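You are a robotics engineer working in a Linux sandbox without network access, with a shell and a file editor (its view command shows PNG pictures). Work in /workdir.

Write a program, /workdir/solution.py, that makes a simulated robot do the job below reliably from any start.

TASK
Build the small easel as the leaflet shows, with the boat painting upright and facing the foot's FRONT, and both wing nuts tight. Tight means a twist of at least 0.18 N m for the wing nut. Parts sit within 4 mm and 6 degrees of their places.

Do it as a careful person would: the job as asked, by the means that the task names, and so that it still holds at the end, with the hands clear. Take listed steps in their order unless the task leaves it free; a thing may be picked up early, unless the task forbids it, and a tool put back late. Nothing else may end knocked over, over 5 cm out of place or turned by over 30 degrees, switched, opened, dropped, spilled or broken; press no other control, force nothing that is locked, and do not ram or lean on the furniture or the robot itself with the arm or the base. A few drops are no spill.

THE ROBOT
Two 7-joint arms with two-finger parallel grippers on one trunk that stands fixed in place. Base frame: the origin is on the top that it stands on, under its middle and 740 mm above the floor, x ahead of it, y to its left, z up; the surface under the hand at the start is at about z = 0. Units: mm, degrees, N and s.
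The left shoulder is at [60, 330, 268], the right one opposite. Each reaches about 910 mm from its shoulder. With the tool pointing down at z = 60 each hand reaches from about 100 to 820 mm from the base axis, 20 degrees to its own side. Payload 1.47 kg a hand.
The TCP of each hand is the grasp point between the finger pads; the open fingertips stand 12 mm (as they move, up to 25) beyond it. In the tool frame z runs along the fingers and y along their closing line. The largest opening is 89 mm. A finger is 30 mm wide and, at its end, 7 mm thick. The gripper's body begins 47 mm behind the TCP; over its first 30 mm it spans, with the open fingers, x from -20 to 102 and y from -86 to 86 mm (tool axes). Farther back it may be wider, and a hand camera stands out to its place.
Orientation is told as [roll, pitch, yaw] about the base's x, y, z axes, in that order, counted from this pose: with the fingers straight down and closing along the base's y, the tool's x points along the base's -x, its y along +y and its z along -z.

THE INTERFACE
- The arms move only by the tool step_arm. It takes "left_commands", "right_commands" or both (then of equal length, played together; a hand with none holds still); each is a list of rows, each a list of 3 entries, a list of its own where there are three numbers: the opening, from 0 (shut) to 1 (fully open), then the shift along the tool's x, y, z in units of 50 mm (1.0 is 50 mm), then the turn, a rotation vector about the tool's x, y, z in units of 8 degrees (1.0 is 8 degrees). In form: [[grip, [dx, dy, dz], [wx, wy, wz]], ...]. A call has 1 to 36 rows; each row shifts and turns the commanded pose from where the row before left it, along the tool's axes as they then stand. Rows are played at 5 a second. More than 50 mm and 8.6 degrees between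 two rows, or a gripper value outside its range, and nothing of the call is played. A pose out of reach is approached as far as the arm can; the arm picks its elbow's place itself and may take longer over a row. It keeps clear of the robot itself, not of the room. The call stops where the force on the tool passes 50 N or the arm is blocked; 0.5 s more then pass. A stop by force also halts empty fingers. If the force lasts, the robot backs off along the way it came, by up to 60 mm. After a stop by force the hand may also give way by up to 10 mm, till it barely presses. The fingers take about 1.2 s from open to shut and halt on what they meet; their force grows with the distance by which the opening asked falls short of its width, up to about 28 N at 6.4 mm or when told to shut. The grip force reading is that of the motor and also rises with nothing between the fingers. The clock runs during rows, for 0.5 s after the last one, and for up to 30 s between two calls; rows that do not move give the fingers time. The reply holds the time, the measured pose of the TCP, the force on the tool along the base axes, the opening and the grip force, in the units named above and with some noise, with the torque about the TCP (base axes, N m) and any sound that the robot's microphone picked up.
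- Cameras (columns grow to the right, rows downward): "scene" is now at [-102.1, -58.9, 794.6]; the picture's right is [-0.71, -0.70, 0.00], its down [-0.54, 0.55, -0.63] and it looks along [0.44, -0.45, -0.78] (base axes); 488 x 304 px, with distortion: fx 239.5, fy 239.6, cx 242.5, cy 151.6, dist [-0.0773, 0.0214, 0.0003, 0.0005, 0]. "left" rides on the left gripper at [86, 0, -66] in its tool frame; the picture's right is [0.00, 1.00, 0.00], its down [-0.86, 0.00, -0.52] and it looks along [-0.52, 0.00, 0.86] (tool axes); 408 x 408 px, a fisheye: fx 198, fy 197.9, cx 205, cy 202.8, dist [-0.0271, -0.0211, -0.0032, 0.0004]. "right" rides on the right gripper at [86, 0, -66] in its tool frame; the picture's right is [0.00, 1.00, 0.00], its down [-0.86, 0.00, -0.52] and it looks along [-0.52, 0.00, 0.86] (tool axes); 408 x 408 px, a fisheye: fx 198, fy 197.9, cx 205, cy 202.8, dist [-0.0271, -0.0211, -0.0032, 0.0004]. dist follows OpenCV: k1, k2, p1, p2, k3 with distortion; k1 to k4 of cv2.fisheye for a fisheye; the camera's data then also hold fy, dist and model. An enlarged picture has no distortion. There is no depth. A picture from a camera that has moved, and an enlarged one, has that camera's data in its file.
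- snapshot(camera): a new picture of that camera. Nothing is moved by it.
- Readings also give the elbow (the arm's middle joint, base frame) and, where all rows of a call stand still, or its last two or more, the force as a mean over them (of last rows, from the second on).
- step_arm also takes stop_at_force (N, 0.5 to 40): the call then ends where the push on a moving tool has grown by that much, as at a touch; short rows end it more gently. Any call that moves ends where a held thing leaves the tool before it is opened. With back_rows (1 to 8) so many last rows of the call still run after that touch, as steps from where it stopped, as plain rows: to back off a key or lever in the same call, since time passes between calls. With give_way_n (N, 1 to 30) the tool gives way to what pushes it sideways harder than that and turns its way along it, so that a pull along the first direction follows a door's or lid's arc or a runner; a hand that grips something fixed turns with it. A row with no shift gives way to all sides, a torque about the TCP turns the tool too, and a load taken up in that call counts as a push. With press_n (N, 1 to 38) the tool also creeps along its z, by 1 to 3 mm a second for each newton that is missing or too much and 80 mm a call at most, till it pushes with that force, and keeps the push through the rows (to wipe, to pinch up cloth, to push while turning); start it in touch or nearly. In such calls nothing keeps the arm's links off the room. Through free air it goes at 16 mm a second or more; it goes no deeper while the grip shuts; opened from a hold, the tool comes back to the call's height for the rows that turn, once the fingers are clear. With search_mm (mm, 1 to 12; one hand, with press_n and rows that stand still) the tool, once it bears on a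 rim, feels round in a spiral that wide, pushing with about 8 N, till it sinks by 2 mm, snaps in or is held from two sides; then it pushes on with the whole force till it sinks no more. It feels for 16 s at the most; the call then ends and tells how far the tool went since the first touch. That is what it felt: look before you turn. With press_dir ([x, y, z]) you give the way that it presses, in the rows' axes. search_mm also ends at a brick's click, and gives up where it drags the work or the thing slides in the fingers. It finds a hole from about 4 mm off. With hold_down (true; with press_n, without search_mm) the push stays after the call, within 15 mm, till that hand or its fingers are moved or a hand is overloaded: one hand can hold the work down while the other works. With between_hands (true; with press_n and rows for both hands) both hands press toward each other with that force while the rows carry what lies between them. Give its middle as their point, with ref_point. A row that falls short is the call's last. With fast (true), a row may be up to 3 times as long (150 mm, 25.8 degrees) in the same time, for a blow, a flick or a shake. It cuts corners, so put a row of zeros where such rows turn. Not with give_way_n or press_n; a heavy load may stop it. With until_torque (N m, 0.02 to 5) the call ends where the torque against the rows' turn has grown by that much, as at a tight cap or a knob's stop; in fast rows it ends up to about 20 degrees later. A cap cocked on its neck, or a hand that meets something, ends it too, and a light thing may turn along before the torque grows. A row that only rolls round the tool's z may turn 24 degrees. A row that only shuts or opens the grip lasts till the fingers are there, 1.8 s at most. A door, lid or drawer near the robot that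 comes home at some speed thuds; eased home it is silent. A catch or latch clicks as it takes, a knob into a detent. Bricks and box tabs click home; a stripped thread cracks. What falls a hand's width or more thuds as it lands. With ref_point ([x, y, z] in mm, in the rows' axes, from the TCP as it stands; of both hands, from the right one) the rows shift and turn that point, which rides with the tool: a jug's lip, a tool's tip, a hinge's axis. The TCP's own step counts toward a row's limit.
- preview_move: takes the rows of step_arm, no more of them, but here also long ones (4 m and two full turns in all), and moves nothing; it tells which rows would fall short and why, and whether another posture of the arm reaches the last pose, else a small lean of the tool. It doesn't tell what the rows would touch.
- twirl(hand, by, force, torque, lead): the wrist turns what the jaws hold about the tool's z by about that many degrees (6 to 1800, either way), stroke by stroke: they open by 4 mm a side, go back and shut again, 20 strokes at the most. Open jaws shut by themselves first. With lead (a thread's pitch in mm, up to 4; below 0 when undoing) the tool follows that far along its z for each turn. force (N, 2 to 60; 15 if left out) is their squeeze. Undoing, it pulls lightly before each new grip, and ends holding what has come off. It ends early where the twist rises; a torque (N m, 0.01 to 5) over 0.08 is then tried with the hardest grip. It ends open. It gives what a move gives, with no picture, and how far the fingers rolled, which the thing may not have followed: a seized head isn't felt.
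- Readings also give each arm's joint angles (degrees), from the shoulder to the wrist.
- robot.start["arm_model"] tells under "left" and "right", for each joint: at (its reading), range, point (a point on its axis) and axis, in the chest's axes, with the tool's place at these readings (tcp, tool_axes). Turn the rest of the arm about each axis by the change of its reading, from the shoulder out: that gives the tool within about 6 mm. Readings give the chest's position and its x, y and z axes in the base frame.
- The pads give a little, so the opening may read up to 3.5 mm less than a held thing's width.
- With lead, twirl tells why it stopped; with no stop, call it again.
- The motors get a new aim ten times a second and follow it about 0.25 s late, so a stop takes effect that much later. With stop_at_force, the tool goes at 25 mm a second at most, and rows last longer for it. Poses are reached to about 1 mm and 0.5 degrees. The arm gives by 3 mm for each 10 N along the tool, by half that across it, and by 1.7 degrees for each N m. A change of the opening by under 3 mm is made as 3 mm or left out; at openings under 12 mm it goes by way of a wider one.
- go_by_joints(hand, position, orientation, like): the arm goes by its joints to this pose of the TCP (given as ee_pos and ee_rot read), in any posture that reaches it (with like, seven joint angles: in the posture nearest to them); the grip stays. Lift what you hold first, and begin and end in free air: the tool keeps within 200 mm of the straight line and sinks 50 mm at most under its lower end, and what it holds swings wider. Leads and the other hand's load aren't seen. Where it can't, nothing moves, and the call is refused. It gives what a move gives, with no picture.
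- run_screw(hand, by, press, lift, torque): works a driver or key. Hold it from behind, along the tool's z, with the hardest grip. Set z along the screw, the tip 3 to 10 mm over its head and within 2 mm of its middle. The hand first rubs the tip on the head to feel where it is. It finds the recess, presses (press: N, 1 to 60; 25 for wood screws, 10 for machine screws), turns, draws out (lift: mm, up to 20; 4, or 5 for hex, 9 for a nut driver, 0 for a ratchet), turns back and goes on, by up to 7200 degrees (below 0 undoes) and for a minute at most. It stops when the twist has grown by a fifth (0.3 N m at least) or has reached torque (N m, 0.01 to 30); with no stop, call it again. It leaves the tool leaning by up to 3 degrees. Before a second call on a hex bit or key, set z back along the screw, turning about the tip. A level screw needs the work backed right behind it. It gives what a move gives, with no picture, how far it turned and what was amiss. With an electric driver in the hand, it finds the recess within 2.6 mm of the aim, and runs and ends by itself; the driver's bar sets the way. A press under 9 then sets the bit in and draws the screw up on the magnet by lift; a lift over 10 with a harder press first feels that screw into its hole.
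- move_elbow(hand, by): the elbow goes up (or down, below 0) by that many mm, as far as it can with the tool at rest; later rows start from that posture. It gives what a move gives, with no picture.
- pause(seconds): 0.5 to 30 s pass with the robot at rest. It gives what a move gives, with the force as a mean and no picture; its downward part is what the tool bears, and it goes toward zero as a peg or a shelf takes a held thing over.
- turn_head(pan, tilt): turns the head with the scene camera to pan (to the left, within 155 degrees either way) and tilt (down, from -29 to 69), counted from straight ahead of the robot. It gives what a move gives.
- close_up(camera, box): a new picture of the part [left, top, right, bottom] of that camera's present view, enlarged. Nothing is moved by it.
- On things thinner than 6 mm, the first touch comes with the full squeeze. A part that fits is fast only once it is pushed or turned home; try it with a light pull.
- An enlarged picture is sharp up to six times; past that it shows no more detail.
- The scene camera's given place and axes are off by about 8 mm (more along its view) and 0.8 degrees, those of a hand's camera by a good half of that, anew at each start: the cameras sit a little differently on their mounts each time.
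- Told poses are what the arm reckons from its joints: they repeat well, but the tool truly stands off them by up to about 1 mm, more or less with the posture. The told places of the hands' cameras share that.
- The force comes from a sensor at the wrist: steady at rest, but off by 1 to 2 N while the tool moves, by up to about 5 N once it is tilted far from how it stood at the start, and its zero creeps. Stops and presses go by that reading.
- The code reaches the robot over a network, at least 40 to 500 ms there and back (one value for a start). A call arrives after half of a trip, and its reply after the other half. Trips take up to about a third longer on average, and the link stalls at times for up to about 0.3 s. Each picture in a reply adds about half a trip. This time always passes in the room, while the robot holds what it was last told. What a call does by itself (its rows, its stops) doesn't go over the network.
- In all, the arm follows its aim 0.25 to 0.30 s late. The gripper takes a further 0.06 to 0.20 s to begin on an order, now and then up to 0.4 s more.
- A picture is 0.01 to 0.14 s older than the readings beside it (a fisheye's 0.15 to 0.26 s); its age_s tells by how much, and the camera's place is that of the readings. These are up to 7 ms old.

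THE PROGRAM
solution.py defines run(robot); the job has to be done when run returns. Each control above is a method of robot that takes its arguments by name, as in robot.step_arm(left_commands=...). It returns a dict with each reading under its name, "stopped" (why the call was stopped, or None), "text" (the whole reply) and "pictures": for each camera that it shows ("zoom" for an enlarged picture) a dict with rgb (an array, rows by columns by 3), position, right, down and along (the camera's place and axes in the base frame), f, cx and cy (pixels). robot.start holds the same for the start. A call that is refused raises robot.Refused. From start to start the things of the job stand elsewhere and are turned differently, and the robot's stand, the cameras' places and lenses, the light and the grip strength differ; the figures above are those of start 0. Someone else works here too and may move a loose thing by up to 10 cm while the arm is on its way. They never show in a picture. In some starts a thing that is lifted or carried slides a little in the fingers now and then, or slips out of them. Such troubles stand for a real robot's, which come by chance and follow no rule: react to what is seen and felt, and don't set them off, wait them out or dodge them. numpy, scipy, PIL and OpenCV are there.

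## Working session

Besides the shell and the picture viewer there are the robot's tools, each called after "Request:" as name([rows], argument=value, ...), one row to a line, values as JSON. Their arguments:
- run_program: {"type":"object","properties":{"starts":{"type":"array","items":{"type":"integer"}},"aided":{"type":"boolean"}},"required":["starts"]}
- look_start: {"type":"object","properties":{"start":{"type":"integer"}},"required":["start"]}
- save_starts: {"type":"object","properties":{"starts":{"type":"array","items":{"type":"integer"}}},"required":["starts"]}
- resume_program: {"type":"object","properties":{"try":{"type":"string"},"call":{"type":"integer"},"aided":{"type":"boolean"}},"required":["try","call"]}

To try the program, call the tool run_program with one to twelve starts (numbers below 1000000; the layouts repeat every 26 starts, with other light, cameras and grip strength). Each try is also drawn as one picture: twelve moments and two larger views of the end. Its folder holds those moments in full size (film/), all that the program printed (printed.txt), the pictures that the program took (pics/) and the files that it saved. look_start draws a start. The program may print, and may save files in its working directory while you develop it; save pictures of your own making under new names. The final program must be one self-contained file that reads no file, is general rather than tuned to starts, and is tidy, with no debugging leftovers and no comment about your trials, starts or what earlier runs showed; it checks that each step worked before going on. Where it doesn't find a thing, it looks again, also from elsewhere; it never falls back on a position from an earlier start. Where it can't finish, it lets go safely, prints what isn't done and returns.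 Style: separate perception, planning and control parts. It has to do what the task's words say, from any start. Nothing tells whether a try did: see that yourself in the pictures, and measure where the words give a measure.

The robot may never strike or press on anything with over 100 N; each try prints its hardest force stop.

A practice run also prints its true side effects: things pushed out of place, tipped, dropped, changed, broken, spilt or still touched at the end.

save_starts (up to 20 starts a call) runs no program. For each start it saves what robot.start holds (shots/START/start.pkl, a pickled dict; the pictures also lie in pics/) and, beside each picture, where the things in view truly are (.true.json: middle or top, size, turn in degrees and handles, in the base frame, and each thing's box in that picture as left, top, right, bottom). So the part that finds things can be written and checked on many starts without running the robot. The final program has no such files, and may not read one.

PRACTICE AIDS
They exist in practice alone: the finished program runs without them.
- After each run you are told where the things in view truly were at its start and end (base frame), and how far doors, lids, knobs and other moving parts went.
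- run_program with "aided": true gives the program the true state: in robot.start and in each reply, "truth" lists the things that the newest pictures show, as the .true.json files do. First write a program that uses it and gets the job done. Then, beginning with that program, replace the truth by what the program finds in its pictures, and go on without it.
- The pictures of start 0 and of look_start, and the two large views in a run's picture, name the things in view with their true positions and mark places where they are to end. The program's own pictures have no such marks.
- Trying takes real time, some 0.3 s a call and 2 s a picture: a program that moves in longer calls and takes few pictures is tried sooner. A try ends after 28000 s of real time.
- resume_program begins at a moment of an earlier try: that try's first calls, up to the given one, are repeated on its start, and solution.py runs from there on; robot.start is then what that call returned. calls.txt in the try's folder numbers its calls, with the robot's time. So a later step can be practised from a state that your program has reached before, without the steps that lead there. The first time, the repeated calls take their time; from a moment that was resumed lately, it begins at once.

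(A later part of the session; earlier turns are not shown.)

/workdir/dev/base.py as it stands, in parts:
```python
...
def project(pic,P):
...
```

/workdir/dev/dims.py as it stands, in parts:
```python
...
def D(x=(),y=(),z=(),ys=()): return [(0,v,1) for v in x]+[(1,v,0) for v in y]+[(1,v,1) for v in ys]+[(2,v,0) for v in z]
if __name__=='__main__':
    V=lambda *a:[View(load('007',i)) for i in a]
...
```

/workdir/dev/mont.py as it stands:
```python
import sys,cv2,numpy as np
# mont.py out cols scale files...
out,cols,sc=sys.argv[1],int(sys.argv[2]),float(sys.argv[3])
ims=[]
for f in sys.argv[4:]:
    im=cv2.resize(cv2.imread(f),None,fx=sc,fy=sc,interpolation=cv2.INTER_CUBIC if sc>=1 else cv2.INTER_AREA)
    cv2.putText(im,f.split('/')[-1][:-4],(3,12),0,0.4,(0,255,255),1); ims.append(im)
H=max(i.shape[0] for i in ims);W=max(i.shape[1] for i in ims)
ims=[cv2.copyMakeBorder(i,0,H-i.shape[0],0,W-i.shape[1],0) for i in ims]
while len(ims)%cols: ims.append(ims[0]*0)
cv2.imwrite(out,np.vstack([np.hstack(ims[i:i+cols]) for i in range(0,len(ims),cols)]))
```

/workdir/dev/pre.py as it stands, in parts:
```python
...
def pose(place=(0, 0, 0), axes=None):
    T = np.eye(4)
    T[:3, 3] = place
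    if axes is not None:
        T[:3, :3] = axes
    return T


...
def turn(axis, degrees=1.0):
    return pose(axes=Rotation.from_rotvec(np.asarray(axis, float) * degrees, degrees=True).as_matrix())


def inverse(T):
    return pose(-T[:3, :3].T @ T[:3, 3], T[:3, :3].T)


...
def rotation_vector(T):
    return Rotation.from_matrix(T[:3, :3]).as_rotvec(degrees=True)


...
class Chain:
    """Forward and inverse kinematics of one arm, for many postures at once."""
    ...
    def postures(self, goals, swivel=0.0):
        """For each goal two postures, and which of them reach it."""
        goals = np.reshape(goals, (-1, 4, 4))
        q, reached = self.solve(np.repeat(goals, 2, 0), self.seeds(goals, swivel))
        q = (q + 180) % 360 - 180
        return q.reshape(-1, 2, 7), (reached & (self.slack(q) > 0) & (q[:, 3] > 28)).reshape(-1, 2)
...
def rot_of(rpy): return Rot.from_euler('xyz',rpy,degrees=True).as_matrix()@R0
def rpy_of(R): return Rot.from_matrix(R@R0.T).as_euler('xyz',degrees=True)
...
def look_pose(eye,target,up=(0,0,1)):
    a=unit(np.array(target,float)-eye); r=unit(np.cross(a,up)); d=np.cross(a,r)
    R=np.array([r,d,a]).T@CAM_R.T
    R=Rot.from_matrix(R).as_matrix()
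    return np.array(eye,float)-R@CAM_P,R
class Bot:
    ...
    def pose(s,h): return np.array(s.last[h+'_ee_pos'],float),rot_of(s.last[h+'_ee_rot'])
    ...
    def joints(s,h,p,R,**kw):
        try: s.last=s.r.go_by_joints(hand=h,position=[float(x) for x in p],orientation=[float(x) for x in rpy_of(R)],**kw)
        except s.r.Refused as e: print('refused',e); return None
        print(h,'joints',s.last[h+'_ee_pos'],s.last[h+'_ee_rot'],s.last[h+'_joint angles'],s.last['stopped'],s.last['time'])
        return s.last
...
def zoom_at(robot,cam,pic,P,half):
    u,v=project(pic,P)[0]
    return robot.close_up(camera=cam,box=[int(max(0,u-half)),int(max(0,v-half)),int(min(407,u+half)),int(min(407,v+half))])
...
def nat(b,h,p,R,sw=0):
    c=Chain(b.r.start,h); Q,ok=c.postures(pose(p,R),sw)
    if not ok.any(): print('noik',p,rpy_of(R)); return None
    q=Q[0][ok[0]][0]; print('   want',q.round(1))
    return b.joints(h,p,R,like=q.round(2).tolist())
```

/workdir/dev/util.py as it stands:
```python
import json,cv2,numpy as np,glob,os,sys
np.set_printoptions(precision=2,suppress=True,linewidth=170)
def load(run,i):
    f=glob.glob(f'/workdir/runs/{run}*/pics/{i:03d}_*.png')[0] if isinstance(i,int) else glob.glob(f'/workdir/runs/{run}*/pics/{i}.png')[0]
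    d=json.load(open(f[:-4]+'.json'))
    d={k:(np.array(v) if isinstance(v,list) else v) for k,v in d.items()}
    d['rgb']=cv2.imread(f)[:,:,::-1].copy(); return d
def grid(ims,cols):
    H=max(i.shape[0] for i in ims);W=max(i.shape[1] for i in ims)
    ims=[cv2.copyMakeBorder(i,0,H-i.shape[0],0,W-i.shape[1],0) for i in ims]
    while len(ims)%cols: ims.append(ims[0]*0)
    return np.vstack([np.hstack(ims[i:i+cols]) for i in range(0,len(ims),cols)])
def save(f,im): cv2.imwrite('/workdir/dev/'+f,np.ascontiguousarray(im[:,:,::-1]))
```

Request:
run_program(starts=[1], aided=true)

```text
start 1: the program ran to its end; ended at 27 s after 35 calls; force stops 0; side effects: show easel leaflet is still touched; picture: runs/008_start1/film.png
truly, at the start (base frame, mm): easel foot middle [516.0, -183.0, 22.0], turned -104.0 degrees; notched back rail middle [436.0, 148.0, 13.0], turned -39.0 degrees; easel upright middle [612.0, -310.0, 7.0], turned 134.0 degrees; dipper cup middle [122.0, -108.0, 16.0], turned -108.0 degrees; easel upright middle [671.0, -333.0, 7.0], turned 138.0 degrees; dipper cup middle [146.0, 152.0, 16.0], turned 93.0 degrees; easel ledge middle [749.0, -395.0, 11.0], turned -150.0 degrees; small boat painting middle [264.0, -117.0, 68.0], turned 99.0 degrees; canvas clamp middle [446.0, -22.0, 11.0], turned -137.0 degrees; head rail middle [340.0, 43.0, 6.0], turned -122.0 degrees; wing nut middle [263.0, 156.0, 11.0], turned -145.0 degrees; wing nut middle [259.0, 84.0, 9.0], turned -137.0 degrees; leaflet middle [395.0, -489.0, 133.0], turned 136.0 degrees; canvas holder middle [264.0, -117.0, 15.0], turned 99.0 degrees
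truly, at the end (base frame, mm): easel foot middle [518.0, -180.0, 22.0], turned -105.0 degrees; notched back rail middle [436.0, 148.0, 13.0], turned -39.0 degrees; easel upright middle [632.0, -290.0, 7.0], turned 132.0 degrees; dipper cup middle [122.0, -108.0, 16.0], turned -108.0 degrees; easel upright middle [671.0, -333.0, 7.0], turned 138.0 degrees; dipper cup middle [146.0, 152.0, 16.0], turned 93.0 degrees; easel ledge middle [750.0, -395.0, 11.0], turned -150.0 degrees; small boat painting middle [264.0, -117.0, 68.0], turned 99.0 degrees; canvas clamp middle [446.0, -22.0, 11.0], turned -137.0 degrees; head rail middle [340.0, 43.0, 6.0], turned -122.0 degrees; wing nut middle [263.0, 156.0, 11.0], turned -145.0 degrees; wing nut middle [259.0, 84.0, 9.0], turned -137.0 degrees; leaflet middle [468.0, -404.0, 147.0], turned 134.0 degrees; canvas holder middle [264.0, -117.0, 15.0], turned 99.0 degrees
0.]
noik [450, -300, 350] [  0.   0. 170.]
STOP stopped in row 9 (right hand): the arm was blocked (forearm on something outside); the commanded pose is now the measured one
right to [ 450 -300  200] [  0.   0. 170.] err [-14.2 -42.1  66.8] 113.5 t 2.4
[114.7, -98.6, -44.6, 122.3, -70.9, 131.2, -175.8] [217.2, -583.0, 261.1]
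right to [450 -50 200] [  0.   0. 170.] err [ -12.8 -265.9   60.4] 103.2 t 3.4
[141.4, -114.9, -26.1, 121.0, -82.5, 155.1, -175.4] [298.0, -490.2, 188.0]
right to [ 600 -250  200] [  0.   0. 120.] err [-162.8  -66.1   60.3] 53.3 t 4.3
[141.3, -114.8, -26.2, 121.0, -82.5, 155.1, -175.3] [298.0, -490.2, 188.0]
right to [ 600 -250  200] [  0.  30. 120.] err [-162.9  -66.1   60.4] 61.0 t 5.2
[141.3, -114.8, -26.1, 121.1, -82.5, 155.1, -175.3] [298.0, -490.2, 188.0]
right to [ 450 -300  350] [  0.   0. 170.] err [-12.9 -16.1 -89.6] 103.3 t 6.0
[141.3, -114.8, -26.1, 121.1, -82.5, 155.1, -175.3] [298.0, -490.2, 188.0]
right to [ 450 -300  350] [  0.   0. 170.] err [-12.9 -16.1 -89.7] 103.3 t 6.9
[141.3, -114.8, -26.1, 121.1, -82.5, 155.1, -175.3] [298.0, -490.2, 188.0]
[437.1, -316.1, 260.3] [-0.4, -1.1, 66.7] [141.3, -114.8, -26.1, 121.1, -82.5, 155.1, -175.3] 8.6
[437.1, -316.1, 260.3] [-0.4, -1.1, 66.7] [141.3, -114.8, -26.1, 121.1, -82.5, 155.1, -175.3] 10.3
[437.1, -316.1, 260.3] [-0.4, -1.1, 66.7] [141.3, -114.8, -26.1, 121.1, -82.5, 155.1, -175.3] 11.9
[437.1, -316.1, 260.3] [-0.4, -1.1, 66.7] [141.3, -114.8, -26.1, 121.1, -82.5, 155.1, -175.3] 13.6
[437.1, -316.1, 260.3] [-0.4, -1.1, 66.7] [141.3, -114.8, -26.1, 121.1, -82.5, 155.1, -175.3] 14.5
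[437.1, -316.1, 260.3] [-0.4, -1.1, 66.7] [141.3, -114.8, -26.1, 121.1, -82.5, 155.1, -175.3] 15.4
[437.1, -316.1, 260.3] [-0.4, -1.1, 66.7] [141.3, -114.8, -26.1, 121.1, -82.5, 155.1, -175.3] 16.3
[437.1, -316.1, 260.3] [-0.4, -1.1, 66.7] [141.3, -114.8, -26.1, 121.1, -82.5, 155.1, -175.3] 17.1
[437.0, -316.0, 259.2] [-0.4, -1.1, 66.7] [141.3, -115.0, -26.2, 121.2, -82.7, 155.1, -175.4] 18.0
[436.9, -316.0, 259.2] [-0.4, -1.1, 66.7] 19.7
noik [430. 150. 250.] [  0.   0. 180.]
noik [ 430.         -131.30078429  295.16179288] [180.          61.93603332  90.        ]
LEFT [462.6, 2.5, 300.7] [0.0, 0.0, 0.0] 88.7
noik [430. 150. 250.] [ 0.  0. 90.]
LEFT [462.6, 2.5, 300.7] [0.0, 0.0, 0.0] 88.7
22.8 45.0 0.0
LEFT [462.7, 2.5, 300.7] [0.0, 0.0, 0.0] 45.0
25.2 18.0 0.0
LEFT [462.7, 2.6, 300.7] [0.0, 0.0, 0.0] 18.0
noik [430. 150. 250.] [  0.   0. 180.]
LEFT [462.7, 2.6, 300.7] [0.0, 0.0, 0.0] 18.0
```

```bash
cd /workdir; R=$(ls -d runs/* | tail -1); echo $R; cat $R/printed.txt; ls $R/pics/*.png | sed 's/.*\///' | tr '\n' ' '
```

```text
runs/008_start1
noik [300, 400, 380] [  0.   0. 180.]
noik [450, -300, 350] [  0.   0. 170.]
STOP stopped in row 9 (right hand): the arm was blocked (forearm on something outside); the commanded pose is now the measured one
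right to [ 450 -300  200] [  0.   0. 170.] err [-14.2 -42.1  66.8] 113.5 t 2.4
[114.7, -98.6, -44.6, 122.3, -70.9, 131.2, -175.8] [217.2, -583.0, 261.1]
right to [450 -50 200] [  0.   0. 170.] err [ -12.8 -265.9   60.4] 103.2 t 3.4
[141.4, -114.9, -26.1, 121.0, -82.5, 155.1, -175.4] [298.0, -490.2, 188.0]
right to [ 600 -250  200] [  0.   0. 120.] err [-162.8  -66.1   60.3] 53.3 t 4.3
[141.3, -114.8, -26.2, 121.0, -82.5, 155.1, -175.3] [298.0, -490.2, 188.0]
right to [ 600 -250  200] [  0.  30. 120.] err [-162.9  -66.1   60.4] 61.0 t 5.2
[141.3, -114.8, -26.1, 121.1, -82.5, 155.1, -175.3] [298.0, -490.2, 188.0]
right to [ 450 -300  350] [  0.   0. 170.] err [-12.9 -16.1 -89.6] 103.3 t 6.0
[141.3, -114.8, -26.1, 121.1, -82.5, 155.1, -175.3] [298.0, -490.2, 188.0]
right to [ 450 -300  350] [  0.   0. 170.] err [-12.9 -16.1 -89.7] 103.3 t 6.9
[141.3, -114.8, -26.1, 121.1, -82.5, 155.1, -175.3] [298.0, -490.2, 188.0]
[437.1, -316.1, 260.3] [-0.4, -1.1, 66.7] [141.3, -114.8, -26.1, 121.1, -82.5, 155.1, -175.3] 8.6
[437.1, -316.1, 260.3] [-0.4, -1.1, 66.7] [141.3, -114.8, -26.1, 121.1, -82.5, 155.1, -175.3] 10.3
[437.1, -316.1, 260.3] [-0.4, -1.1, 66.7] [141.3, -114.8, -26.1, 121.1, -82.5, 155.1, -175.3] 11.9
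[437.1, -316.1, 260.3] [-0.4, -1.1, 66.7] [141.3, -114.8, -26.1, 121.1, -82.5, 155.1, -175.3] 13.6
[437.1, -316.1, 260.3] [-0.4, -1.1, 66.7] [141.3, -114.8, -26.1, 121.1, -82.5, 155.1, -175.3] 14.5
[437.1, -316.1, 260.3] [-0.4, -1.1, 66.7] [141.3, -114.8, -26.1, 121.1, -82.5, 155.1, -175.3] 15.4
[437.1, -316.1, 260.3] [-0.4, -1.1, 66.7] [141.3, -114.8, -26.1, 121.1, -82.5, 155.1, -175.3] 16.3
[437.1, -316.1, 260.3] [-0.4, -1.1, 66.7] [141.3, -114.8, -26.1, 121.1, -82.5, 155.1, -175.3] 17.1
[437.0, -316.0, 259.2] [-0.4, -1.1, 66.7] [141.3, -115.0, -26.2, 121.2, -82.7, 155.1, -175.4] 18.0
[436.9, -316.0, 259.2] [-0.4, -1.1, 66.7] 19.7
noik [430. 150. 250.] [  0.   0. 180.]
noik [ 430.         -131.30078429  295.16179288] [180.          61.93603332  90.        ]
LEFT [462.6, 2.5, 300.7] [0.0, 0.0, 0.0] 88.7
noik [430. 150. 250.] [ 0.  0. 90.]
LEFT [462.6, 2.5, 300.7] [0.0, 0.0, 0.0] 88.7
22.8 45.0 0.0
LEFT [462.7, 2.5, 300.7] [0.0, 0.0, 0.0] 45.0
25.2 18.0 0.0
LEFT [462.7, 2.6, 300.7] [0.0, 0.0, 0.0] 18.0
noik [430. 150. 250.] [  0.   0. 180.]
LEFT [462.7, 2.6, 300.7] [0.0, 0.0, 0.0] 18.0
000_left.png 000_right.png 000_scene.png 020_right.png 021_zoom.png 022_zoom.png 023_right.png 025_zoom.png 026_zoom.png 028_right.png 029_zoom.png 030_zoom.png 031_left.png 033_right.png 034_zoom.png 036_zoom.png 037_left.png 038_right.png 039_zoom.png 040_zoom.png 
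```

```bash
cd /workdir; sed -i 's/^def unit(v).*/def unit(v): v=np.asarray(v,float); return v\/np.linalg.norm(v,axis=-1,keepdims=True)/' dev/base.py dev/pre.py solution.py; sed -i "s/if not ok.any(): print('noik',p,rpy_of(R)); return None/assert ok.any(),(p,rpy_of(R))/" solution.py
```

```text
(no output)
```

Request:
run_program(starts=[1], aided=true)

```text
start 1: the program crashed; ended at 0 s after 0 calls; force stops 0; side effects: none; picture: runs/009_start1/film.png
truly, at the start (base frame, mm): easel foot middle [516.0, -183.0, 22.0], turned -104.0 degrees; notched back rail middle [436.0, 148.0, 13.0], turned -39.0 degrees; easel upright middle [612.0, -310.0, 7.0], turned 134.0 degrees; dipper cup middle [122.0, -108.0, 16.0], turned -108.0 degrees; easel upright middle [671.0, -333.0, 7.0], turned 138.0 degrees; dipper cup middle [146.0, 152.0, 16.0], turned 93.0 degrees; easel ledge middle [749.0, -395.0, 11.0], turned -150.0 degrees; small boat painting middle [264.0, -117.0, 68.0], turned 99.0 degrees; canvas clamp middle [446.0, -22.0, 11.0], turned -137.0 degrees; head rail middle [340.0, 43.0, 6.0], turned -122.0 degrees; wing nut middle [263.0, 156.0, 11.0], turned -145.0 degrees; wing nut middle [259.0, 84.0, 9.0], turned -137.0 degrees; leaflet middle [395.0, -489.0, 133.0], turned 136.0 degrees; canvas holder middle [264.0, -117.0, 15.0], turned 99.0 degrees
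truly, at the end (base frame, mm): easel foot middle [516.0, -183.0, 22.0], turned -104.0 degrees; notched back rail middle [436.0, 148.0, 13.0], turned -39.0 degrees; easel upright middle [612.0, -310.0, 7.0], turned 134.0 degrees; dipper cup middle [122.0, -108.0, 16.0], turned -108.0 degrees; easel upright middle [671.0, -333.0, 7.0], turned 138.0 degrees; dipper cup middle [146.0, 152.0, 16.0], turned 93.0 degrees; easel ledge middle [749.0, -395.0, 11.0], turned -150.0 degrees; small boat painting middle [264.0, -117.0, 68.0], turned 99.0 degrees; canvas clamp middle [446.0, -22.0, 11.0], turned -137.0 degrees; head rail middle [340.0, 43.0, 6.0], turned -122.0 degrees; wing nut middle [263.0, 156.0, 11.0], turned -145.0 degrees; wing nut middle [259.0, 84.0, 9.0], turned -137.0 degrees; leaflet middle [395.0, -489.0, 133.0], turned 136.0 degrees; canvas holder middle [264.0, -117.0, 15.0], turned 99.0 degrees
Traceback (most recent call last):
  File "solution.py", line 18
    v = np.asarray(v, float)
IndentationError: unexpected indent
```

```bash
cd /workdir; R=$(ls -d runs/* | tail -1); echo $R; head -12 $R/printed.txt; python3 dev/mont.py dev/m.png 5 0.95 $(ls $R/pics/*.png | tail -n +4 | grep -v right)
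```

```text
runs/009_start1
Traceback (most recent call last):
  File "solution.py", line 18
    v = np.asarray(v, float)
IndentationError: unexpected indentTraceback (most recent call last):
  File "/workdir/dev/mont.py", line 8, in <module>
    H=max(i.shape[0] for i in ims);W=max(i.shape[1] for i in ims)
ValueError: max() iterable argument is empty
```

```bash
cd /workdir; cat dev/src/a_geometry.py dev/src/f_kinematics.py dev/base.py > dev/pre.py; cat >> dev/pre.py <<'E'
def nat(b,h,p,R,sw=0):
    c=Chain(b.r.start,h); Q,ok=c.postures(pose(p,R),sw)
    assert ok.any(),(p,rpy_of(R))
    q=Q[0][ok[0]][0]; print('   want',q.round(1))
    return b.joints(h,p,R,like=q.round(2).tolist())
E
sed -n '/^def run/,$p' solution.py > dev/t.py; cat dev/pre.py dev/t.py > solution.py; python3 -c "import solution"
```

```text
(no output)
```

Request:
run_program(starts=[1], aided=true)

```text
start 1: the program ran to its end; ended at 44 s after 41 calls; force stops 0; side effects: none; picture: runs/010_start1/film.png
truly, at the start (base frame, mm): easel foot middle [516.0, -183.0, 22.0], turned -104.0 degrees; notched back rail middle [436.0, 148.0, 13.0], turned -39.0 degrees; easel upright middle [612.0, -310.0, 7.0], turned 134.0 degrees; dipper cup middle [122.0, -108.0, 16.0], turned -108.0 degrees; easel upright middle [671.0, -333.0, 7.0], turned 138.0 degrees; dipper cup middle [146.0, 152.0, 16.0], turned 93.0 degrees; easel ledge middle [749.0, -395.0, 11.0], turned -150.0 degrees; small boat painting middle [264.0, -117.0, 68.0], turned 99.0 degrees; canvas clamp middle [446.0, -22.0, 11.0], turned -137.0 degrees; head rail middle [340.0, 43.0, 6.0], turned -122.0 degrees; wing nut middle [263.0, 156.0, 11.0], turned -145.0 degrees; wing nut middle [259.0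, 84.0, 9.0], turned -137.0 degrees; leaflet middle [395.0, -489.0, 133.0], turned 136.0 degrees; canvas holder middle [264.0, -117.0, 15.0], turned 99.0 degrees
truly, at the end (base frame, mm): easel foot middle [516.0, -183.0, 22.0], turned -104.0 degrees; notched back rail middle [436.0, 148.0, 13.0], turned -39.0 degrees; easel upright middle [612.0, -310.0, 7.0], turned 134.0 degrees; dipper cup middle [122.0, -108.0, 16.0], turned -108.0 degrees; easel upright middle [671.0, -333.0, 7.0], turned 138.0 degrees; dipper cup middle [146.0, 152.0, 16.0], turned 93.0 degrees; easel ledge middle [749.0, -395.0, 11.0], turned -150.0 degrees; small boat painting middle [264.0, -117.0, 68.0], turned 99.0 degrees; canvas clamp middle [446.0, -22.0, 11.0], turned -137.0 degrees; head rail middle [340.0, 43.0, 6.0], turned -122.0 degrees; wing nut middle [263.0, 156.0, 11.0], turned -145.0 degrees; wing nut middle [259.0, 84.0, 9.0], turned -137.0 degrees; leaflet middle [395.0, -489.0, 133.0], turned 136.0 degrees; canvas holder middle [264.0, -117.0, 15.0], turned 99.0 degrees
0, -12.9, -0.4, 135.4, -0.2, 57.7, 14.6] [46.0, -332.2, 565.0]
right to [450 -50 200] [  0.   0. 170.] err [-0.4  1.   1. ] 0.0 t 10.7
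[18.5, 3.8, 17.6, 117.3, -1.3, 59.2, 46.8] [120.9, -293.0, 557.1]
right to [ 600 -250  200] [  0.   0. 120.] err [ 0.5 -1.8 -0.1] 0.3 t 12.8
[5.8, 15.8, 2.6, 101.7, -0.5, 62.5, 68.5] [189.0, -314.0, 535.9]
right to [ 600 -250  200] [  0.  30. 120.] err [-0.3 -0.9  0.7] 0.3 t 14.2
[18.9, 12.1, -0.4, 111.2, -36.2, 56.2, 99.2] [166.9, -294.2, 544.2]
right to [ 450 -300  350] [  0.   0. 170.] err [-0.7  1.1 -0.8] 0.4 t 16.5
[15.8, -17.5, -9.4, 114.7, -2.8, 82.2, 16.9] [25.1, -349.1, 563.0]
right to [ 450 -300  350] [  0.   0. 170.] err [ 0.9 -0.7 -0.2] 0.4 t 17.4
[15.6, -16.7, -9.6, 113.7, -2.7, 83.0, 17.1] [28.9, -348.1, 564.0]
[450.6, -300.6, 349.8] [0.0, -0.1, 169.8] [15.7, -16.9, -9.5, 114.0, -2.7, 82.8, 17.0] 19.1
[450.6, -300.6, 349.8] [0.0, -0.1, 169.8] [15.7, -16.9, -9.5, 114.0, -2.7, 82.8, 17.0] 20.7
[450.6, -300.6, 349.8] [0.0, -0.1, 169.8] [15.7, -16.9, -9.5, 114.0, -2.7, 82.8, 17.0] 22.4
[450.6, -300.6, 349.8] [0.0, -0.1, 169.8] [15.7, -16.9, -9.5, 114.0, -2.7, 82.8, 17.0] 24.1
[450.6, -300.6, 349.8] [0.0, -0.1, 169.8] [15.7, -16.9, -9.5, 114.0, -2.7, 82.8, 17.0] 25.0
[450.6, -300.6, 349.8] [0.0, -0.1, 169.8] [15.7, -16.9, -9.5, 114.0, -2.7, 82.8, 17.0] 25.9
[450.6, -300.6, 349.8] [0.0, -0.1, 169.8] [15.7, -16.9, -9.5, 114.0, -2.7, 82.8, 17.0] 26.7
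[450.8, -300.5, 349.0] [0.0, -0.1, 169.3] [15.6, -16.9, -9.5, 114.2, -2.7, 82.6, 17.5] 27.6
[450.8, -300.5, 349.1] [0.0, -0.1, 169.3] [15.6, -16.9, -9.5, 114.2, -2.7, 82.6, 17.5] 28.5
[450.8, -300.6, 349.1] [0.0, -0.1, 169.3] 30.1
   want [ 25.9 -11.8   0.  125.9  -0.   65.9  25.9]
left joints [429.8, 149.9, 249.9] [-0.1, 0.0, 180.0] [26.1, -11.9, 0.0, 125.9, -0.1, 66.0, 26.1] None 32.0
   want [  -8.7   18.6    0.   139.6   93.3  119.1 -155.2]
refused it found no way there; nothing moved
LEFT [429.8, 149.9, 249.9] [-0.1, 0.0, 180.0] 88.7
   want [ 25.9 -11.9   0.  125.9  -0.   65.9 -64. ]
left joints [429.6, 150.0, 249.6] [0.0, 0.2, 90.0] [28.9, -12.0, -2.8, 126.1, -0.5, 65.8, -63.6] None 35.5
LEFT [429.6, 150.0, 249.6] [0.0, 0.2, 90.0] 88.7
37.8 45.0 0.0
LEFT [429.7, 150.0, 250.4] [-0.1, 0.2, 90.1] 45.0
40.2 18.0 0.1
LEFT [429.6, 150.0, 250.4] [-0.1, 0.2, 90.1] 18.0
   want [ 25.9 -11.8   0.  125.9  -0.   65.9  25.9]
left joints [429.8, 150.3, 250.0] [0.0, 0.1, 180.0] [24.4, -11.9, 1.4, 126.0, 0.2, 65.9, 25.7] None 43.7
LEFT [429.8, 150.3, 250.0] [0.0, 0.1, 180.0] 18.0
```

```bash
cd /workdir; R=$(ls -d runs/* | tail -1); echo $R; head -12 $R/printed.txt; python3 dev/mont.py dev/m.png 5 0.95 $(ls $R/pics/*.png | tail -n +4 | grep -v right)
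```

```text
runs/010_start1
   want [-16.3 -42.7   0.  127.6   0.   95.1 -16.2]
left joints [299.9, 400.0, 379.9] [0.0, 0.1, -179.8] [-16.4, -42.8, 0.1, 127.7, 0.1, 95.0, -16.2] None 3.2
   want [  4.4 -16.8   0.  114.1  -0.   82.6  14.4]
right joints [450.5, -300.3, 350.1] [0.1, 0.0, 170.1] [5.2, -16.7, -0.7, 114.0, -0.2, 82.7, 14.4] None 7.2
right to [ 450 -300  200] [  0.   0. 170.] err [ 0.   0.7 -0.5] 0.2 t 8.7
[5.0, -12.9, -0.4, 135.4, -0.2, 57.7, 14.6] [46.0, -332.2, 565.0]
right to [450 -50 200] [  0.   0. 170.] err [-0.4  1.   1. ] 0.0 t 10.7
[18.5, 3.8, 17.6, 117.3, -1.3, 59.2, 46.8] [120.9, -293.0, 557.1]
right to [ 600 -250  200] [  0.   0. 120.] err [ 0.5 -1.8 -0.1] 0.3 t 12.8
[5.8, 15.8, 2.6, 101.7, -0.5, 62.5, 68.5] [189.0, -314.0, 535.9]
right to [ 600 -250  200] [  0.  30. 120.] err [-0.3 -0.9  0.7] 0.3 t 14.2
[18.9, 12.1, -0.4, 111.2, -36.2, 56.2, 99.2] [166.9, -294.2, 544.2]
```

```bash
cd /workdir; cat dev/pre.py > solution.py; cat >> solution.py <<'E'
def run(robot):
    b=Bot(robot)
    G=np.array([430,250,300.])
    nat(b,'left',G,rot_of([0,0,180]))
    nat(b,'right',[450,-300,350],rot_of([0,0,170]))
    P=np.array([450,-300,350.]);R=rot_of([0,0,170])
    def show(tag,x):
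        T=pose(x['right_ee_pos'],rot_of(x['right_ee_rot'])); print(tag,(T[:3,3]-P).round(1),rotation_vector(T@inverse(pose(P,R))).round(1),x['time'])
    def step(d,w=(0,0,0),n=1,**k):
        nonlocal P,R
        x=robot.step_arm(right_commands=[[1,(R.T@np.array(d)/50/n).tolist(),(R.T@np.array(w)/8/n).tolist()]]*n,**k)
        P=P+d;R=turn(np.array(w))[:3,:3]@R; show(f'{d} {w} {n}',x)
    for i in range(8): step((0.3,0,0))
    for i in range(4): step((0,1,0))
    for i in range(6): step((0,0,-2))
    for i in range(3): step((0,0,-10),n=3); show('  pause',robot.pause(seconds=0.5)); show('  pause',robot.pause(seconds=1))
    for i in range(4): step((0,0,-5),stop_at_force=5)
    for i in range(4): step((0,0,0),(0.25,0,0))
    for i in range(2): step((60,0,0),n=2); show('  pause',robot.pause(seconds=0.5)); show('  pause',robot.pause(seconds=1))
    b.last=robot.pause(seconds=0.5)
    p,R=look_pose(G+[60,-400,170],G+[0,0,40])
    nat(b,'right',p,R)
    def shot():
        pic=robot.snapshot(camera='right')['pictures']['right']; zoom_at(robot,'right',pic,G+[0,0,90],65); zoom_at(robot,'right',pic,G+[0,0,30],38)
        print('LEFT',b.last['left_ee_pos'],b.last['left_ee_rot'],b.last['left_gripper_width'])
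    shot()
    nat(b,'left',G,rot_of([0,0,90])); shot()
    for g in (0.5,0.2):
        b.last=robot.step_arm(left_commands=[[g,[0,0,0],[0,0,0]]]); shot()
        robot.snapshot(camera='left')
    nat(b,'left',G,rot_of([0,0,180])); shot()
E
```

```text
(no output)
```

Request:
run_program(starts=[1], aided=true)

```text
start 1: the program ran to its end; ended at 67 s after 66 calls; force stops 0; side effects: none; picture: runs/011_start1/film.png
truly, at the start (base frame, mm): easel foot middle [516.0, -183.0, 22.0], turned -104.0 degrees; notched back rail middle [436.0, 148.0, 13.0], turned -39.0 degrees; easel upright middle [612.0, -310.0, 7.0], turned 134.0 degrees; dipper cup middle [122.0, -108.0, 16.0], turned -108.0 degrees; easel upright middle [671.0, -333.0, 7.0], turned 138.0 degrees; dipper cup middle [146.0, 152.0, 16.0], turned 93.0 degrees; easel ledge middle [749.0, -395.0, 11.0], turned -150.0 degrees; small boat painting middle [264.0, -117.0, 68.0], turned 99.0 degrees; canvas clamp middle [446.0, -22.0, 11.0], turned -137.0 degrees; head rail middle [340.0, 43.0, 6.0], turned -122.0 degrees; wing nut middle [263.0, 156.0, 11.0], turned -145.0 degrees; wing nut middle [259.0, 84.0, 9.0], turned -137.0 degrees; leaflet middle [395.0, -489.0, 133.0], turned 136.0 degrees; canvas holder middle [264.0, -117.0, 15.0], turned 99.0 degrees
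truly, at the end (base frame, mm): easel foot middle [516.0, -183.0, 22.0], turned -104.0 degrees; notched back rail middle [436.0, 148.0, 13.0], turned -39.0 degrees; easel upright middle [612.0, -310.0, 7.0], turned 134.0 degrees; dipper cup middle [122.0, -108.0, 16.0], turned -108.0 degrees; easel upright middle [671.0, -333.0, 7.0], turned 138.0 degrees; dipper cup middle [146.0, 152.0, 16.0], turned 93.0 degrees; easel ledge middle [749.0, -395.0, 11.0], turned -150.0 degrees; small boat painting middle [264.0, -117.0, 68.0], turned 99.0 degrees; canvas clamp middle [446.0, -22.0, 11.0], turned -137.0 degrees; head rail middle [340.0, 43.0, 6.0], turned -122.0 degrees; wing nut middle [263.0, 156.0, 11.0], turned -145.0 degrees; wing nut middle [259.0, 84.0, 9.0], turned -137.0 degrees; canvas holder middle [264.0, -117.0, 15.0], turned 99.0 degrees
 -0.1] 16.5
(0, 1, 0) (0, 0, 0) 1 [-0.   0.6 -0.3] [-0.1 -0.1 -0.1] 17.4
(0, 1, 0) (0, 0, 0) 1 [ 0.1  0.5 -0.3] [-0.1 -0.1 -0.1] 18.3
(0, 0, -2) (0, 0, 0) 1 [0.3 0.4 0.2] [-0.1  0.  -0.1] 19.1
(0, 0, -2) (0, 0, 0) 1 [ 0.1  0.5 -0.2] [-0.1  0.  -0.1] 20.0
(0, 0, -2) (0, 0, 0) 1 [ 0.2  0.5 -0.3] [-0.1  0.  -0.1] 20.9
(0, 0, -2) (0, 0, 0) 1 [ 0.2  0.5 -0.1] [-0.1 -0.1 -0.1] 21.8
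(0, 0, -2) (0, 0, 0) 1 [ 0.4  0.5 -0.3] [-0.1  0.  -0.1] 22.6
(0, 0, -2) (0, 0, 0) 1 [ 0.2  0.3 -0.1] [-0.1  0.  -0.1] 23.5
(0, 0, -10) (0, 0, 0) 3 [ 0.2  0.5 -0.2] [-0.1  0.  -0.1] 24.8
  pause [ 0.1  0.5 -0.1] [-0.1 -0.1 -0.1] 25.9
  pause [ 0.1  0.5 -0.1] [-0.1 -0.1 -0.1] 27.6
(0, 0, -10) (0, 0, 0) 3 [-0.1  0.5  0.3] [-0.1  0.  -0.1] 28.9
  pause [-0.1  0.5  0. ] [-0.1  0.  -0.1] 30.0
  pause [-0.1  0.4  0. ] [-0.1  0.  -0.1] 31.7
(0, 0, -10) (0, 0, 0) 3 [0.1 0.5 0.2] [-0.1  0.  -0.1] 32.9
  pause [-0.   0.5  0.3] [-0.1 -0.1 -0.1] 34.1
  pause [-0.   0.5  0.3] [-0.1  0.  -0.1] 35.8
(0, 0, -5) (0, 0, 0) 1 [ 0.1  0.3 -0.1] [-0.1  0.  -0.1] 36.6
(0, 0, -5) (0, 0, 0) 1 [0.3 0.4 0.4] [-0.1  0.  -0.1] 37.5
(0, 0, -5) (0, 0, 0) 1 [0.6 0.6 0.3] [-0.1  0.  -0.1] 38.4
(0, 0, -5) (0, 0, 0) 1 [ 0.2  0.5 -0.1] [-0.1  0.  -0.1] 39.2
(0, 0, 0) (0.25, 0, 0) 1 [0.4 0.4 0.1] [ 0.1 -0.1 -0.1] 40.1
(0, 0, 0) (0.25, 0, 0) 1 [0.3 0.3 0. ] [-0.1 -0.1 -0.1] 41.0
(0, 0, 0) (0.25, 0, 0) 1 [0.4 0.3 0. ] [ 0.1 -0.2 -0.1] 41.9
(0, 0, 0) (0.25, 0, 0) 1 [0.3 0.3 0. ] [-0.1 -0.2 -0.1] 42.8
(60, 0, 0) (0, 0, 0) 2 [0.6 0.4 0.3] [-0.1 -0.1 -0.1] 43.8
  pause [-0.2  1.  -0.1] [-0.1 -0.2 -0.1] 45.0
  pause [-0.2  1.  -0.1] [-0.1 -0.2 -0.1] 46.6
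(60, 0, 0) (0, 0, 0) 2 [-0.1  0.2  0.8] [-0.1 -0.1 -0.2] 47.7
  pause [-0.6  0.   0.3] [-0.1 -0.2 -0.1] 48.9
  pause [-0.5  0.   0.4] [-0.1 -0.2 -0.1] 50.5
   want [   0.8    6.4    0.   123.9   95.4  104.3 -128.7]
right joints [477.5, -67.3, 400.9] [-179.2, 76.7, 99.5] [-5.8, 6.6, 7.0, 123.8, 94.8, 103.8, -128.6] None 55.3
LEFT [430.1, 250.0, 299.9] [0.0, 0.2, -179.9] 88.7
   want [ 12.2 -19.5   0.  124.7  -0.   74.8 -77.8]
left joints [430.2, 250.2, 299.6] [0.0, 0.2, 90.1] [13.2, -19.5, -1.0, 124.8, -0.1, 74.7, -77.6] None 58.6
LEFT [430.2, 250.2, 299.6] [0.0, 0.2, 90.1] 88.7
LEFT [430.2, 250.2, 299.6] [0.0, 0.2, 90.2] 45.0
LEFT [430.1, 250.2, 299.8] [0.0, 0.2, 90.2] 18.0
   want [ 12.2 -19.5   0.  124.7  -0.   74.8  12.2]
left joints [430.3, 250.1, 300.0] [0.0, 0.1, 179.9] [11.8, -19.5, 0.3, 124.7, 0.1, 74.7, 12.0] None 66.6
LEFT [430.3, 250.1, 300.0] [0.0, 0.1, 179.9] 18.0
```

```bash
cd /workdir; R=$(ls -d runs/* | tail -1); echo $R; head -24 $R/printed.txt; ls $R/pics/*.png | sed 's/.*\///' | tr '\n' ' '; python3 dev/mont.py dev/m.png 4 1.1 $(ls $R/pics/*.png | tail -n +4 | grep -v right)
```

```text
runs/011_start1
   want [ 12.2 -19.5   0.  124.7  -0.   74.8  12.2]
left joints [430.1, 250.2, 299.8] [0.0, 0.2, -179.8] [10.9, -19.7, 1.1, 124.9, 0.4, 74.5, 12.1] None 3.8
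   want [  4.4 -16.8   0.  114.1  -0.   82.6  14.4]
right joints [449.8, -300.3, 349.7] [0.1, 0.0, 169.8] [4.9, -16.9, -0.4, 114.2, -0.2, 82.6, 14.8] None 7.8
(0.3, 0, 0) (0, 0, 0) 1 [-0.6 -0.3 -0.2] [-0.1 -0.1 -0.1] 8.7
(0.3, 0, 0) (0, 0, 0) 1 [ 0.2 -0.1 -0.2] [-0.1  0.  -0.1] 9.5
(0.3, 0, 0) (0, 0, 0) 1 [-0.2 -0.1 -0.1] [-0.1 -0.1 -0.1] 10.4
(0.3, 0, 0) (0, 0, 0) 1 [-0.4  0.9 -0.4] [-0.1 -0.1 -0.1] 11.3
(0.3, 0, 0) (0, 0, 0) 1 [ 0.4  0.3 -0.4] [-0.1  0.  -0.1] 12.2
(0.3, 0, 0) (0, 0, 0) 1 [ 0.1  0.4 -0.3] [-0.1 -0.1 -0.1] 13.0
(0.3, 0, 0) (0, 0, 0) 1 [-0.2  0.4 -0.3] [-0.1  0.  -0.1] 13.9
(0.3, 0, 0) (0, 0, 0) 1 [ 0.5  0.4 -0.3] [-0.1  0.  -0.1] 14.8
(0, 1, 0) (0, 0, 0) 1 [-0.2  0.7 -0.2] [-0.1 -0.1 -0.1] 15.7
(0, 1, 0) (0, 0, 0) 1 [-0.2  0.8 -0.3] [-0.1 -0.1 -0.1] 16.5
(0, 1, 0) (0, 0, 0) 1 [-0.   0.6 -0.3] [-0.1 -0.1 -0.1] 17.4
(0, 1, 0) (0, 0, 0) 1 [ 0.1  0.5 -0.3] [-0.1 -0.1 -0.1] 18.3
(0, 0, -2) (0, 0, 0) 1 [0.3 0.4 0.2] [-0.1  0.  -0.1] 19.1
(0, 0, -2) (0, 0, 0) 1 [ 0.1  0.5 -0.2] [-0.1  0.  -0.1] 20.0
(0, 0, -2) (0, 0, 0) 1 [ 0.2  0.5 -0.3] [-0.1  0.  -0.1] 20.9
(0, 0, -2) (0, 0, 0) 1 [ 0.2  0.5 -0.1] [-0.1 -0.1 -0.1] 21.8
(0, 0, -2) (0, 0, 0) 1 [ 0.4  0.5 -0.3] [-0.1  0.  -0.1] 22.6
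(0, 0, -2) (0, 0, 0) 1 [ 0.2  0.3 -0.1] [-0.1  0.  -0.1] 23.5
(0, 0, -10) (0, 0, 0) 3 [ 0.2  0.5 -0.2] [-0.1  0.  -0.1] 24.8
  pause [ 0.1  0.5 -0.1] [-0.1 -0.1 -0.1] 25.9
000_left.png 000_right.png 000_scene.png 055_right.png 056_zoom.png 058_zoom.png 060_right.png 061_zoom.png 062_zoom.png 065_right.png 066_zoom.png 067_zoom.png 068_left.png 070_right.png 071_zoom.png 072_zoom.png 073_left.png 076_right.png 077_zoom.png 078_zoom.png 
```

View /workdir/dev/m.png

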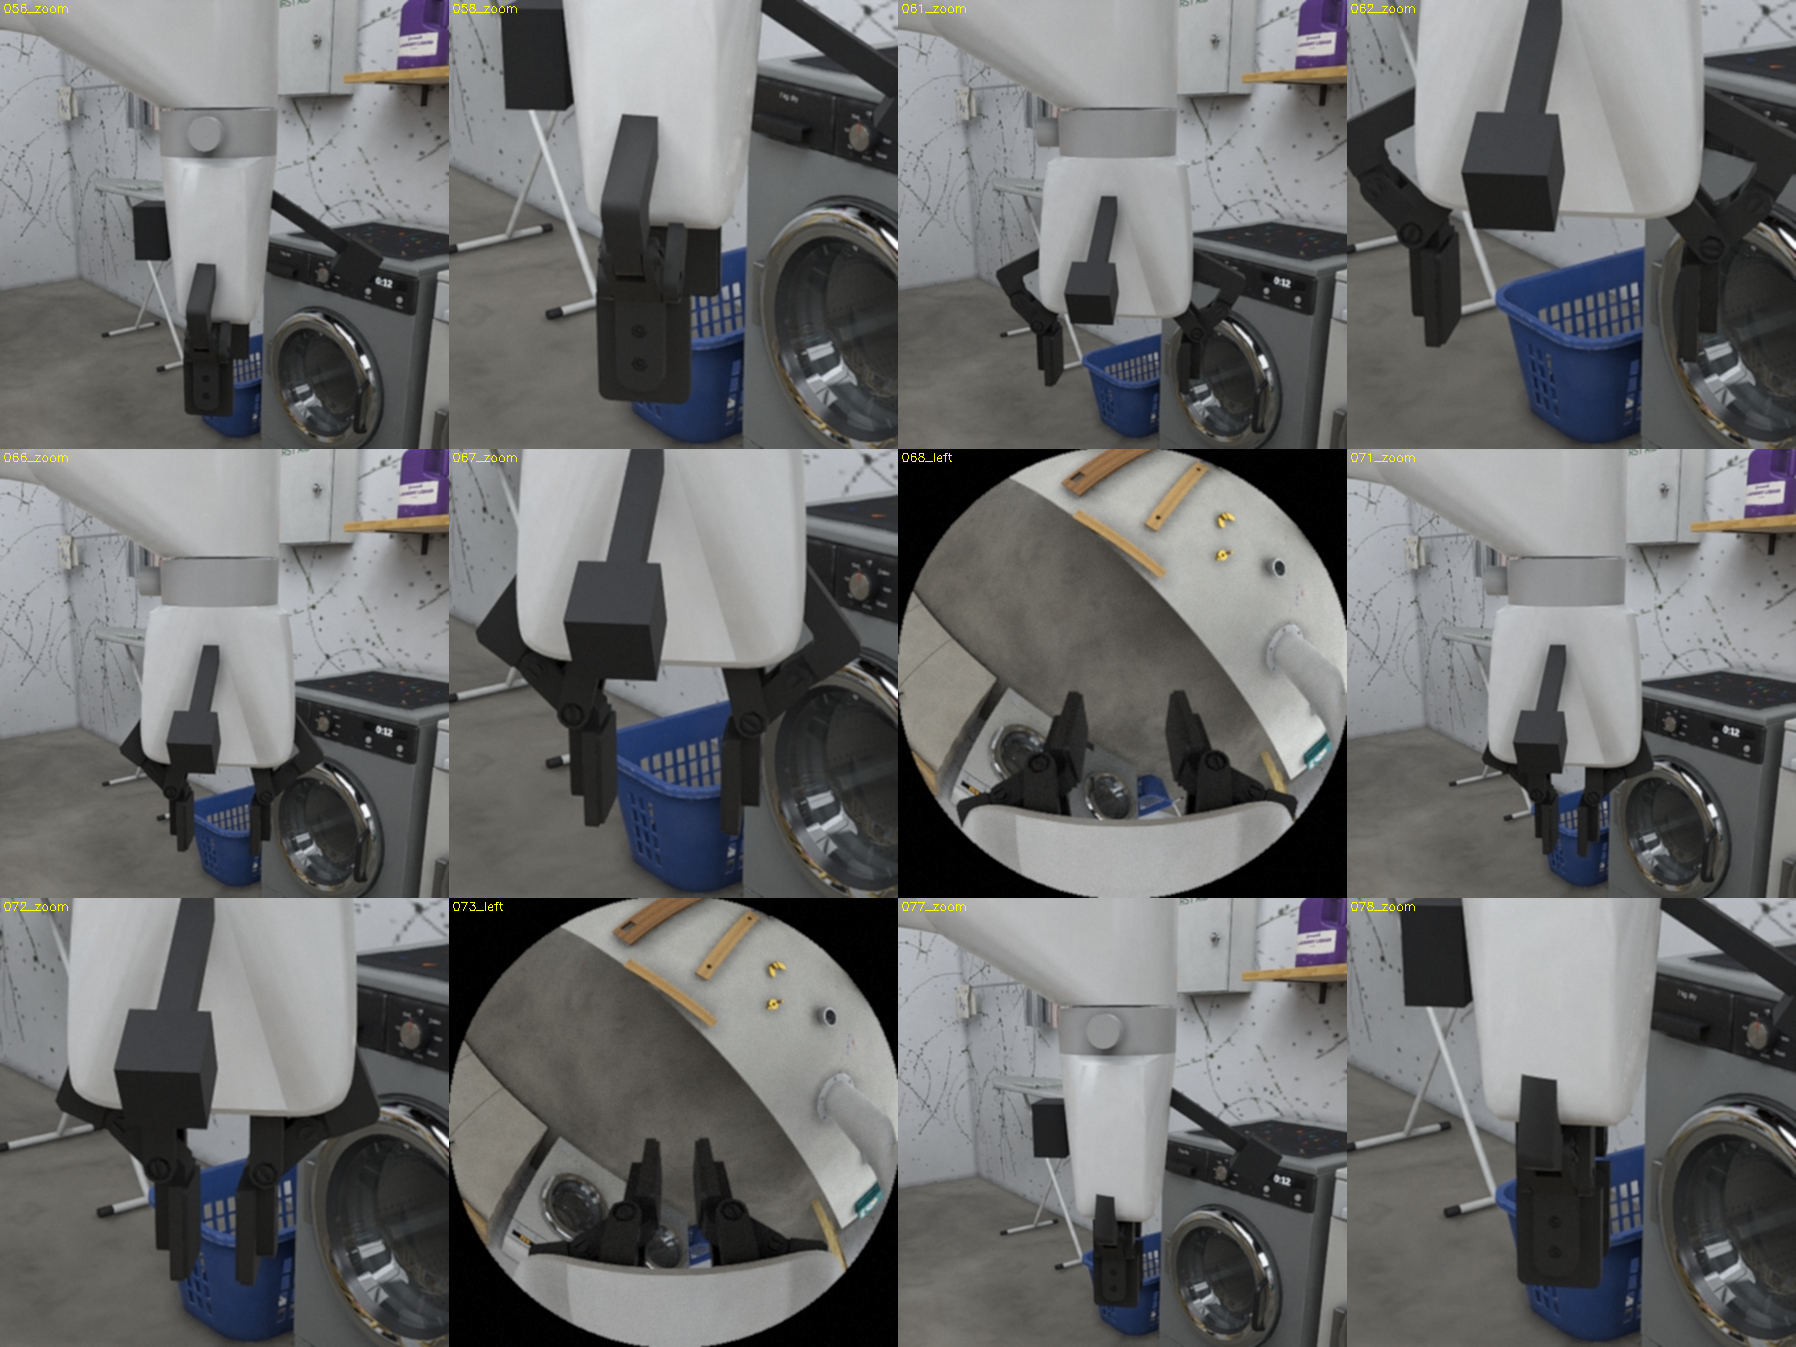

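```bash
cd /workdir/dev; cat > o2.py <<'E'
from util import *
from base import project
def ortho(p,o,ex,ey,xr,yr,s=2.5,g=20):
    X,Y=np.meshgrid(np.arange(xr[0],xr[1],1/s),np.arange(yr[0],yr[1],1/s))
    P=np.array(o)+X.reshape(-1,1)*ex+Y.reshape(-1,1)*ey
    uv=project(p,P).astype(np.float32).reshape(X.shape+(2,))
    out=cv2.remap(p['rgb'],uv[...,0],uv[...,1],cv2.INTER_LINEAR); out=(255*(out/255)**.6).astype(np.uint8)
    o=out.copy()
    for x in range(int(np.ceil(xr[0]/g))*g,xr[1],g):
        u=int((x-xr[0])*s); cv2.line(o,(u,0),(u,9999),(0,255,255),1); cv2.putText(out,str(x),(u+1,10),0,0.33,(255,0,0),1)
    for y in range(int(np.ceil(yr[0]/g))*g,yr[1],g):
        v=int((y-yr[0])*s); cv2.line(o,(0,v),(9999,v),(0,255,255),1); cv2.putText(out,str(y),(0,v-1),0,0.33,(255,0,0),1)
    return cv2.addWeighted(out,0.7,o,0.3,0)
if __name__=='__main__':
  ims=[ortho(load('011',i),[430,250,300.],np.array([1,0,0]),np.array([0,0,-1]),(-120,120),(-240,40)) for i in (56,61,66)]
  ims+=[ortho(load('011',i),[430,250,300.],np.array([1,0,0]),np.array([0,0,-1]),(-75,75),(-80,40),4,10) for i in (62,67,72)]
  save('m.png',np.vstack([np.hstack(ims[:3]),np.hstack(ims[3:])]))
E
python3 o2.py
```

```text
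(no output)
```

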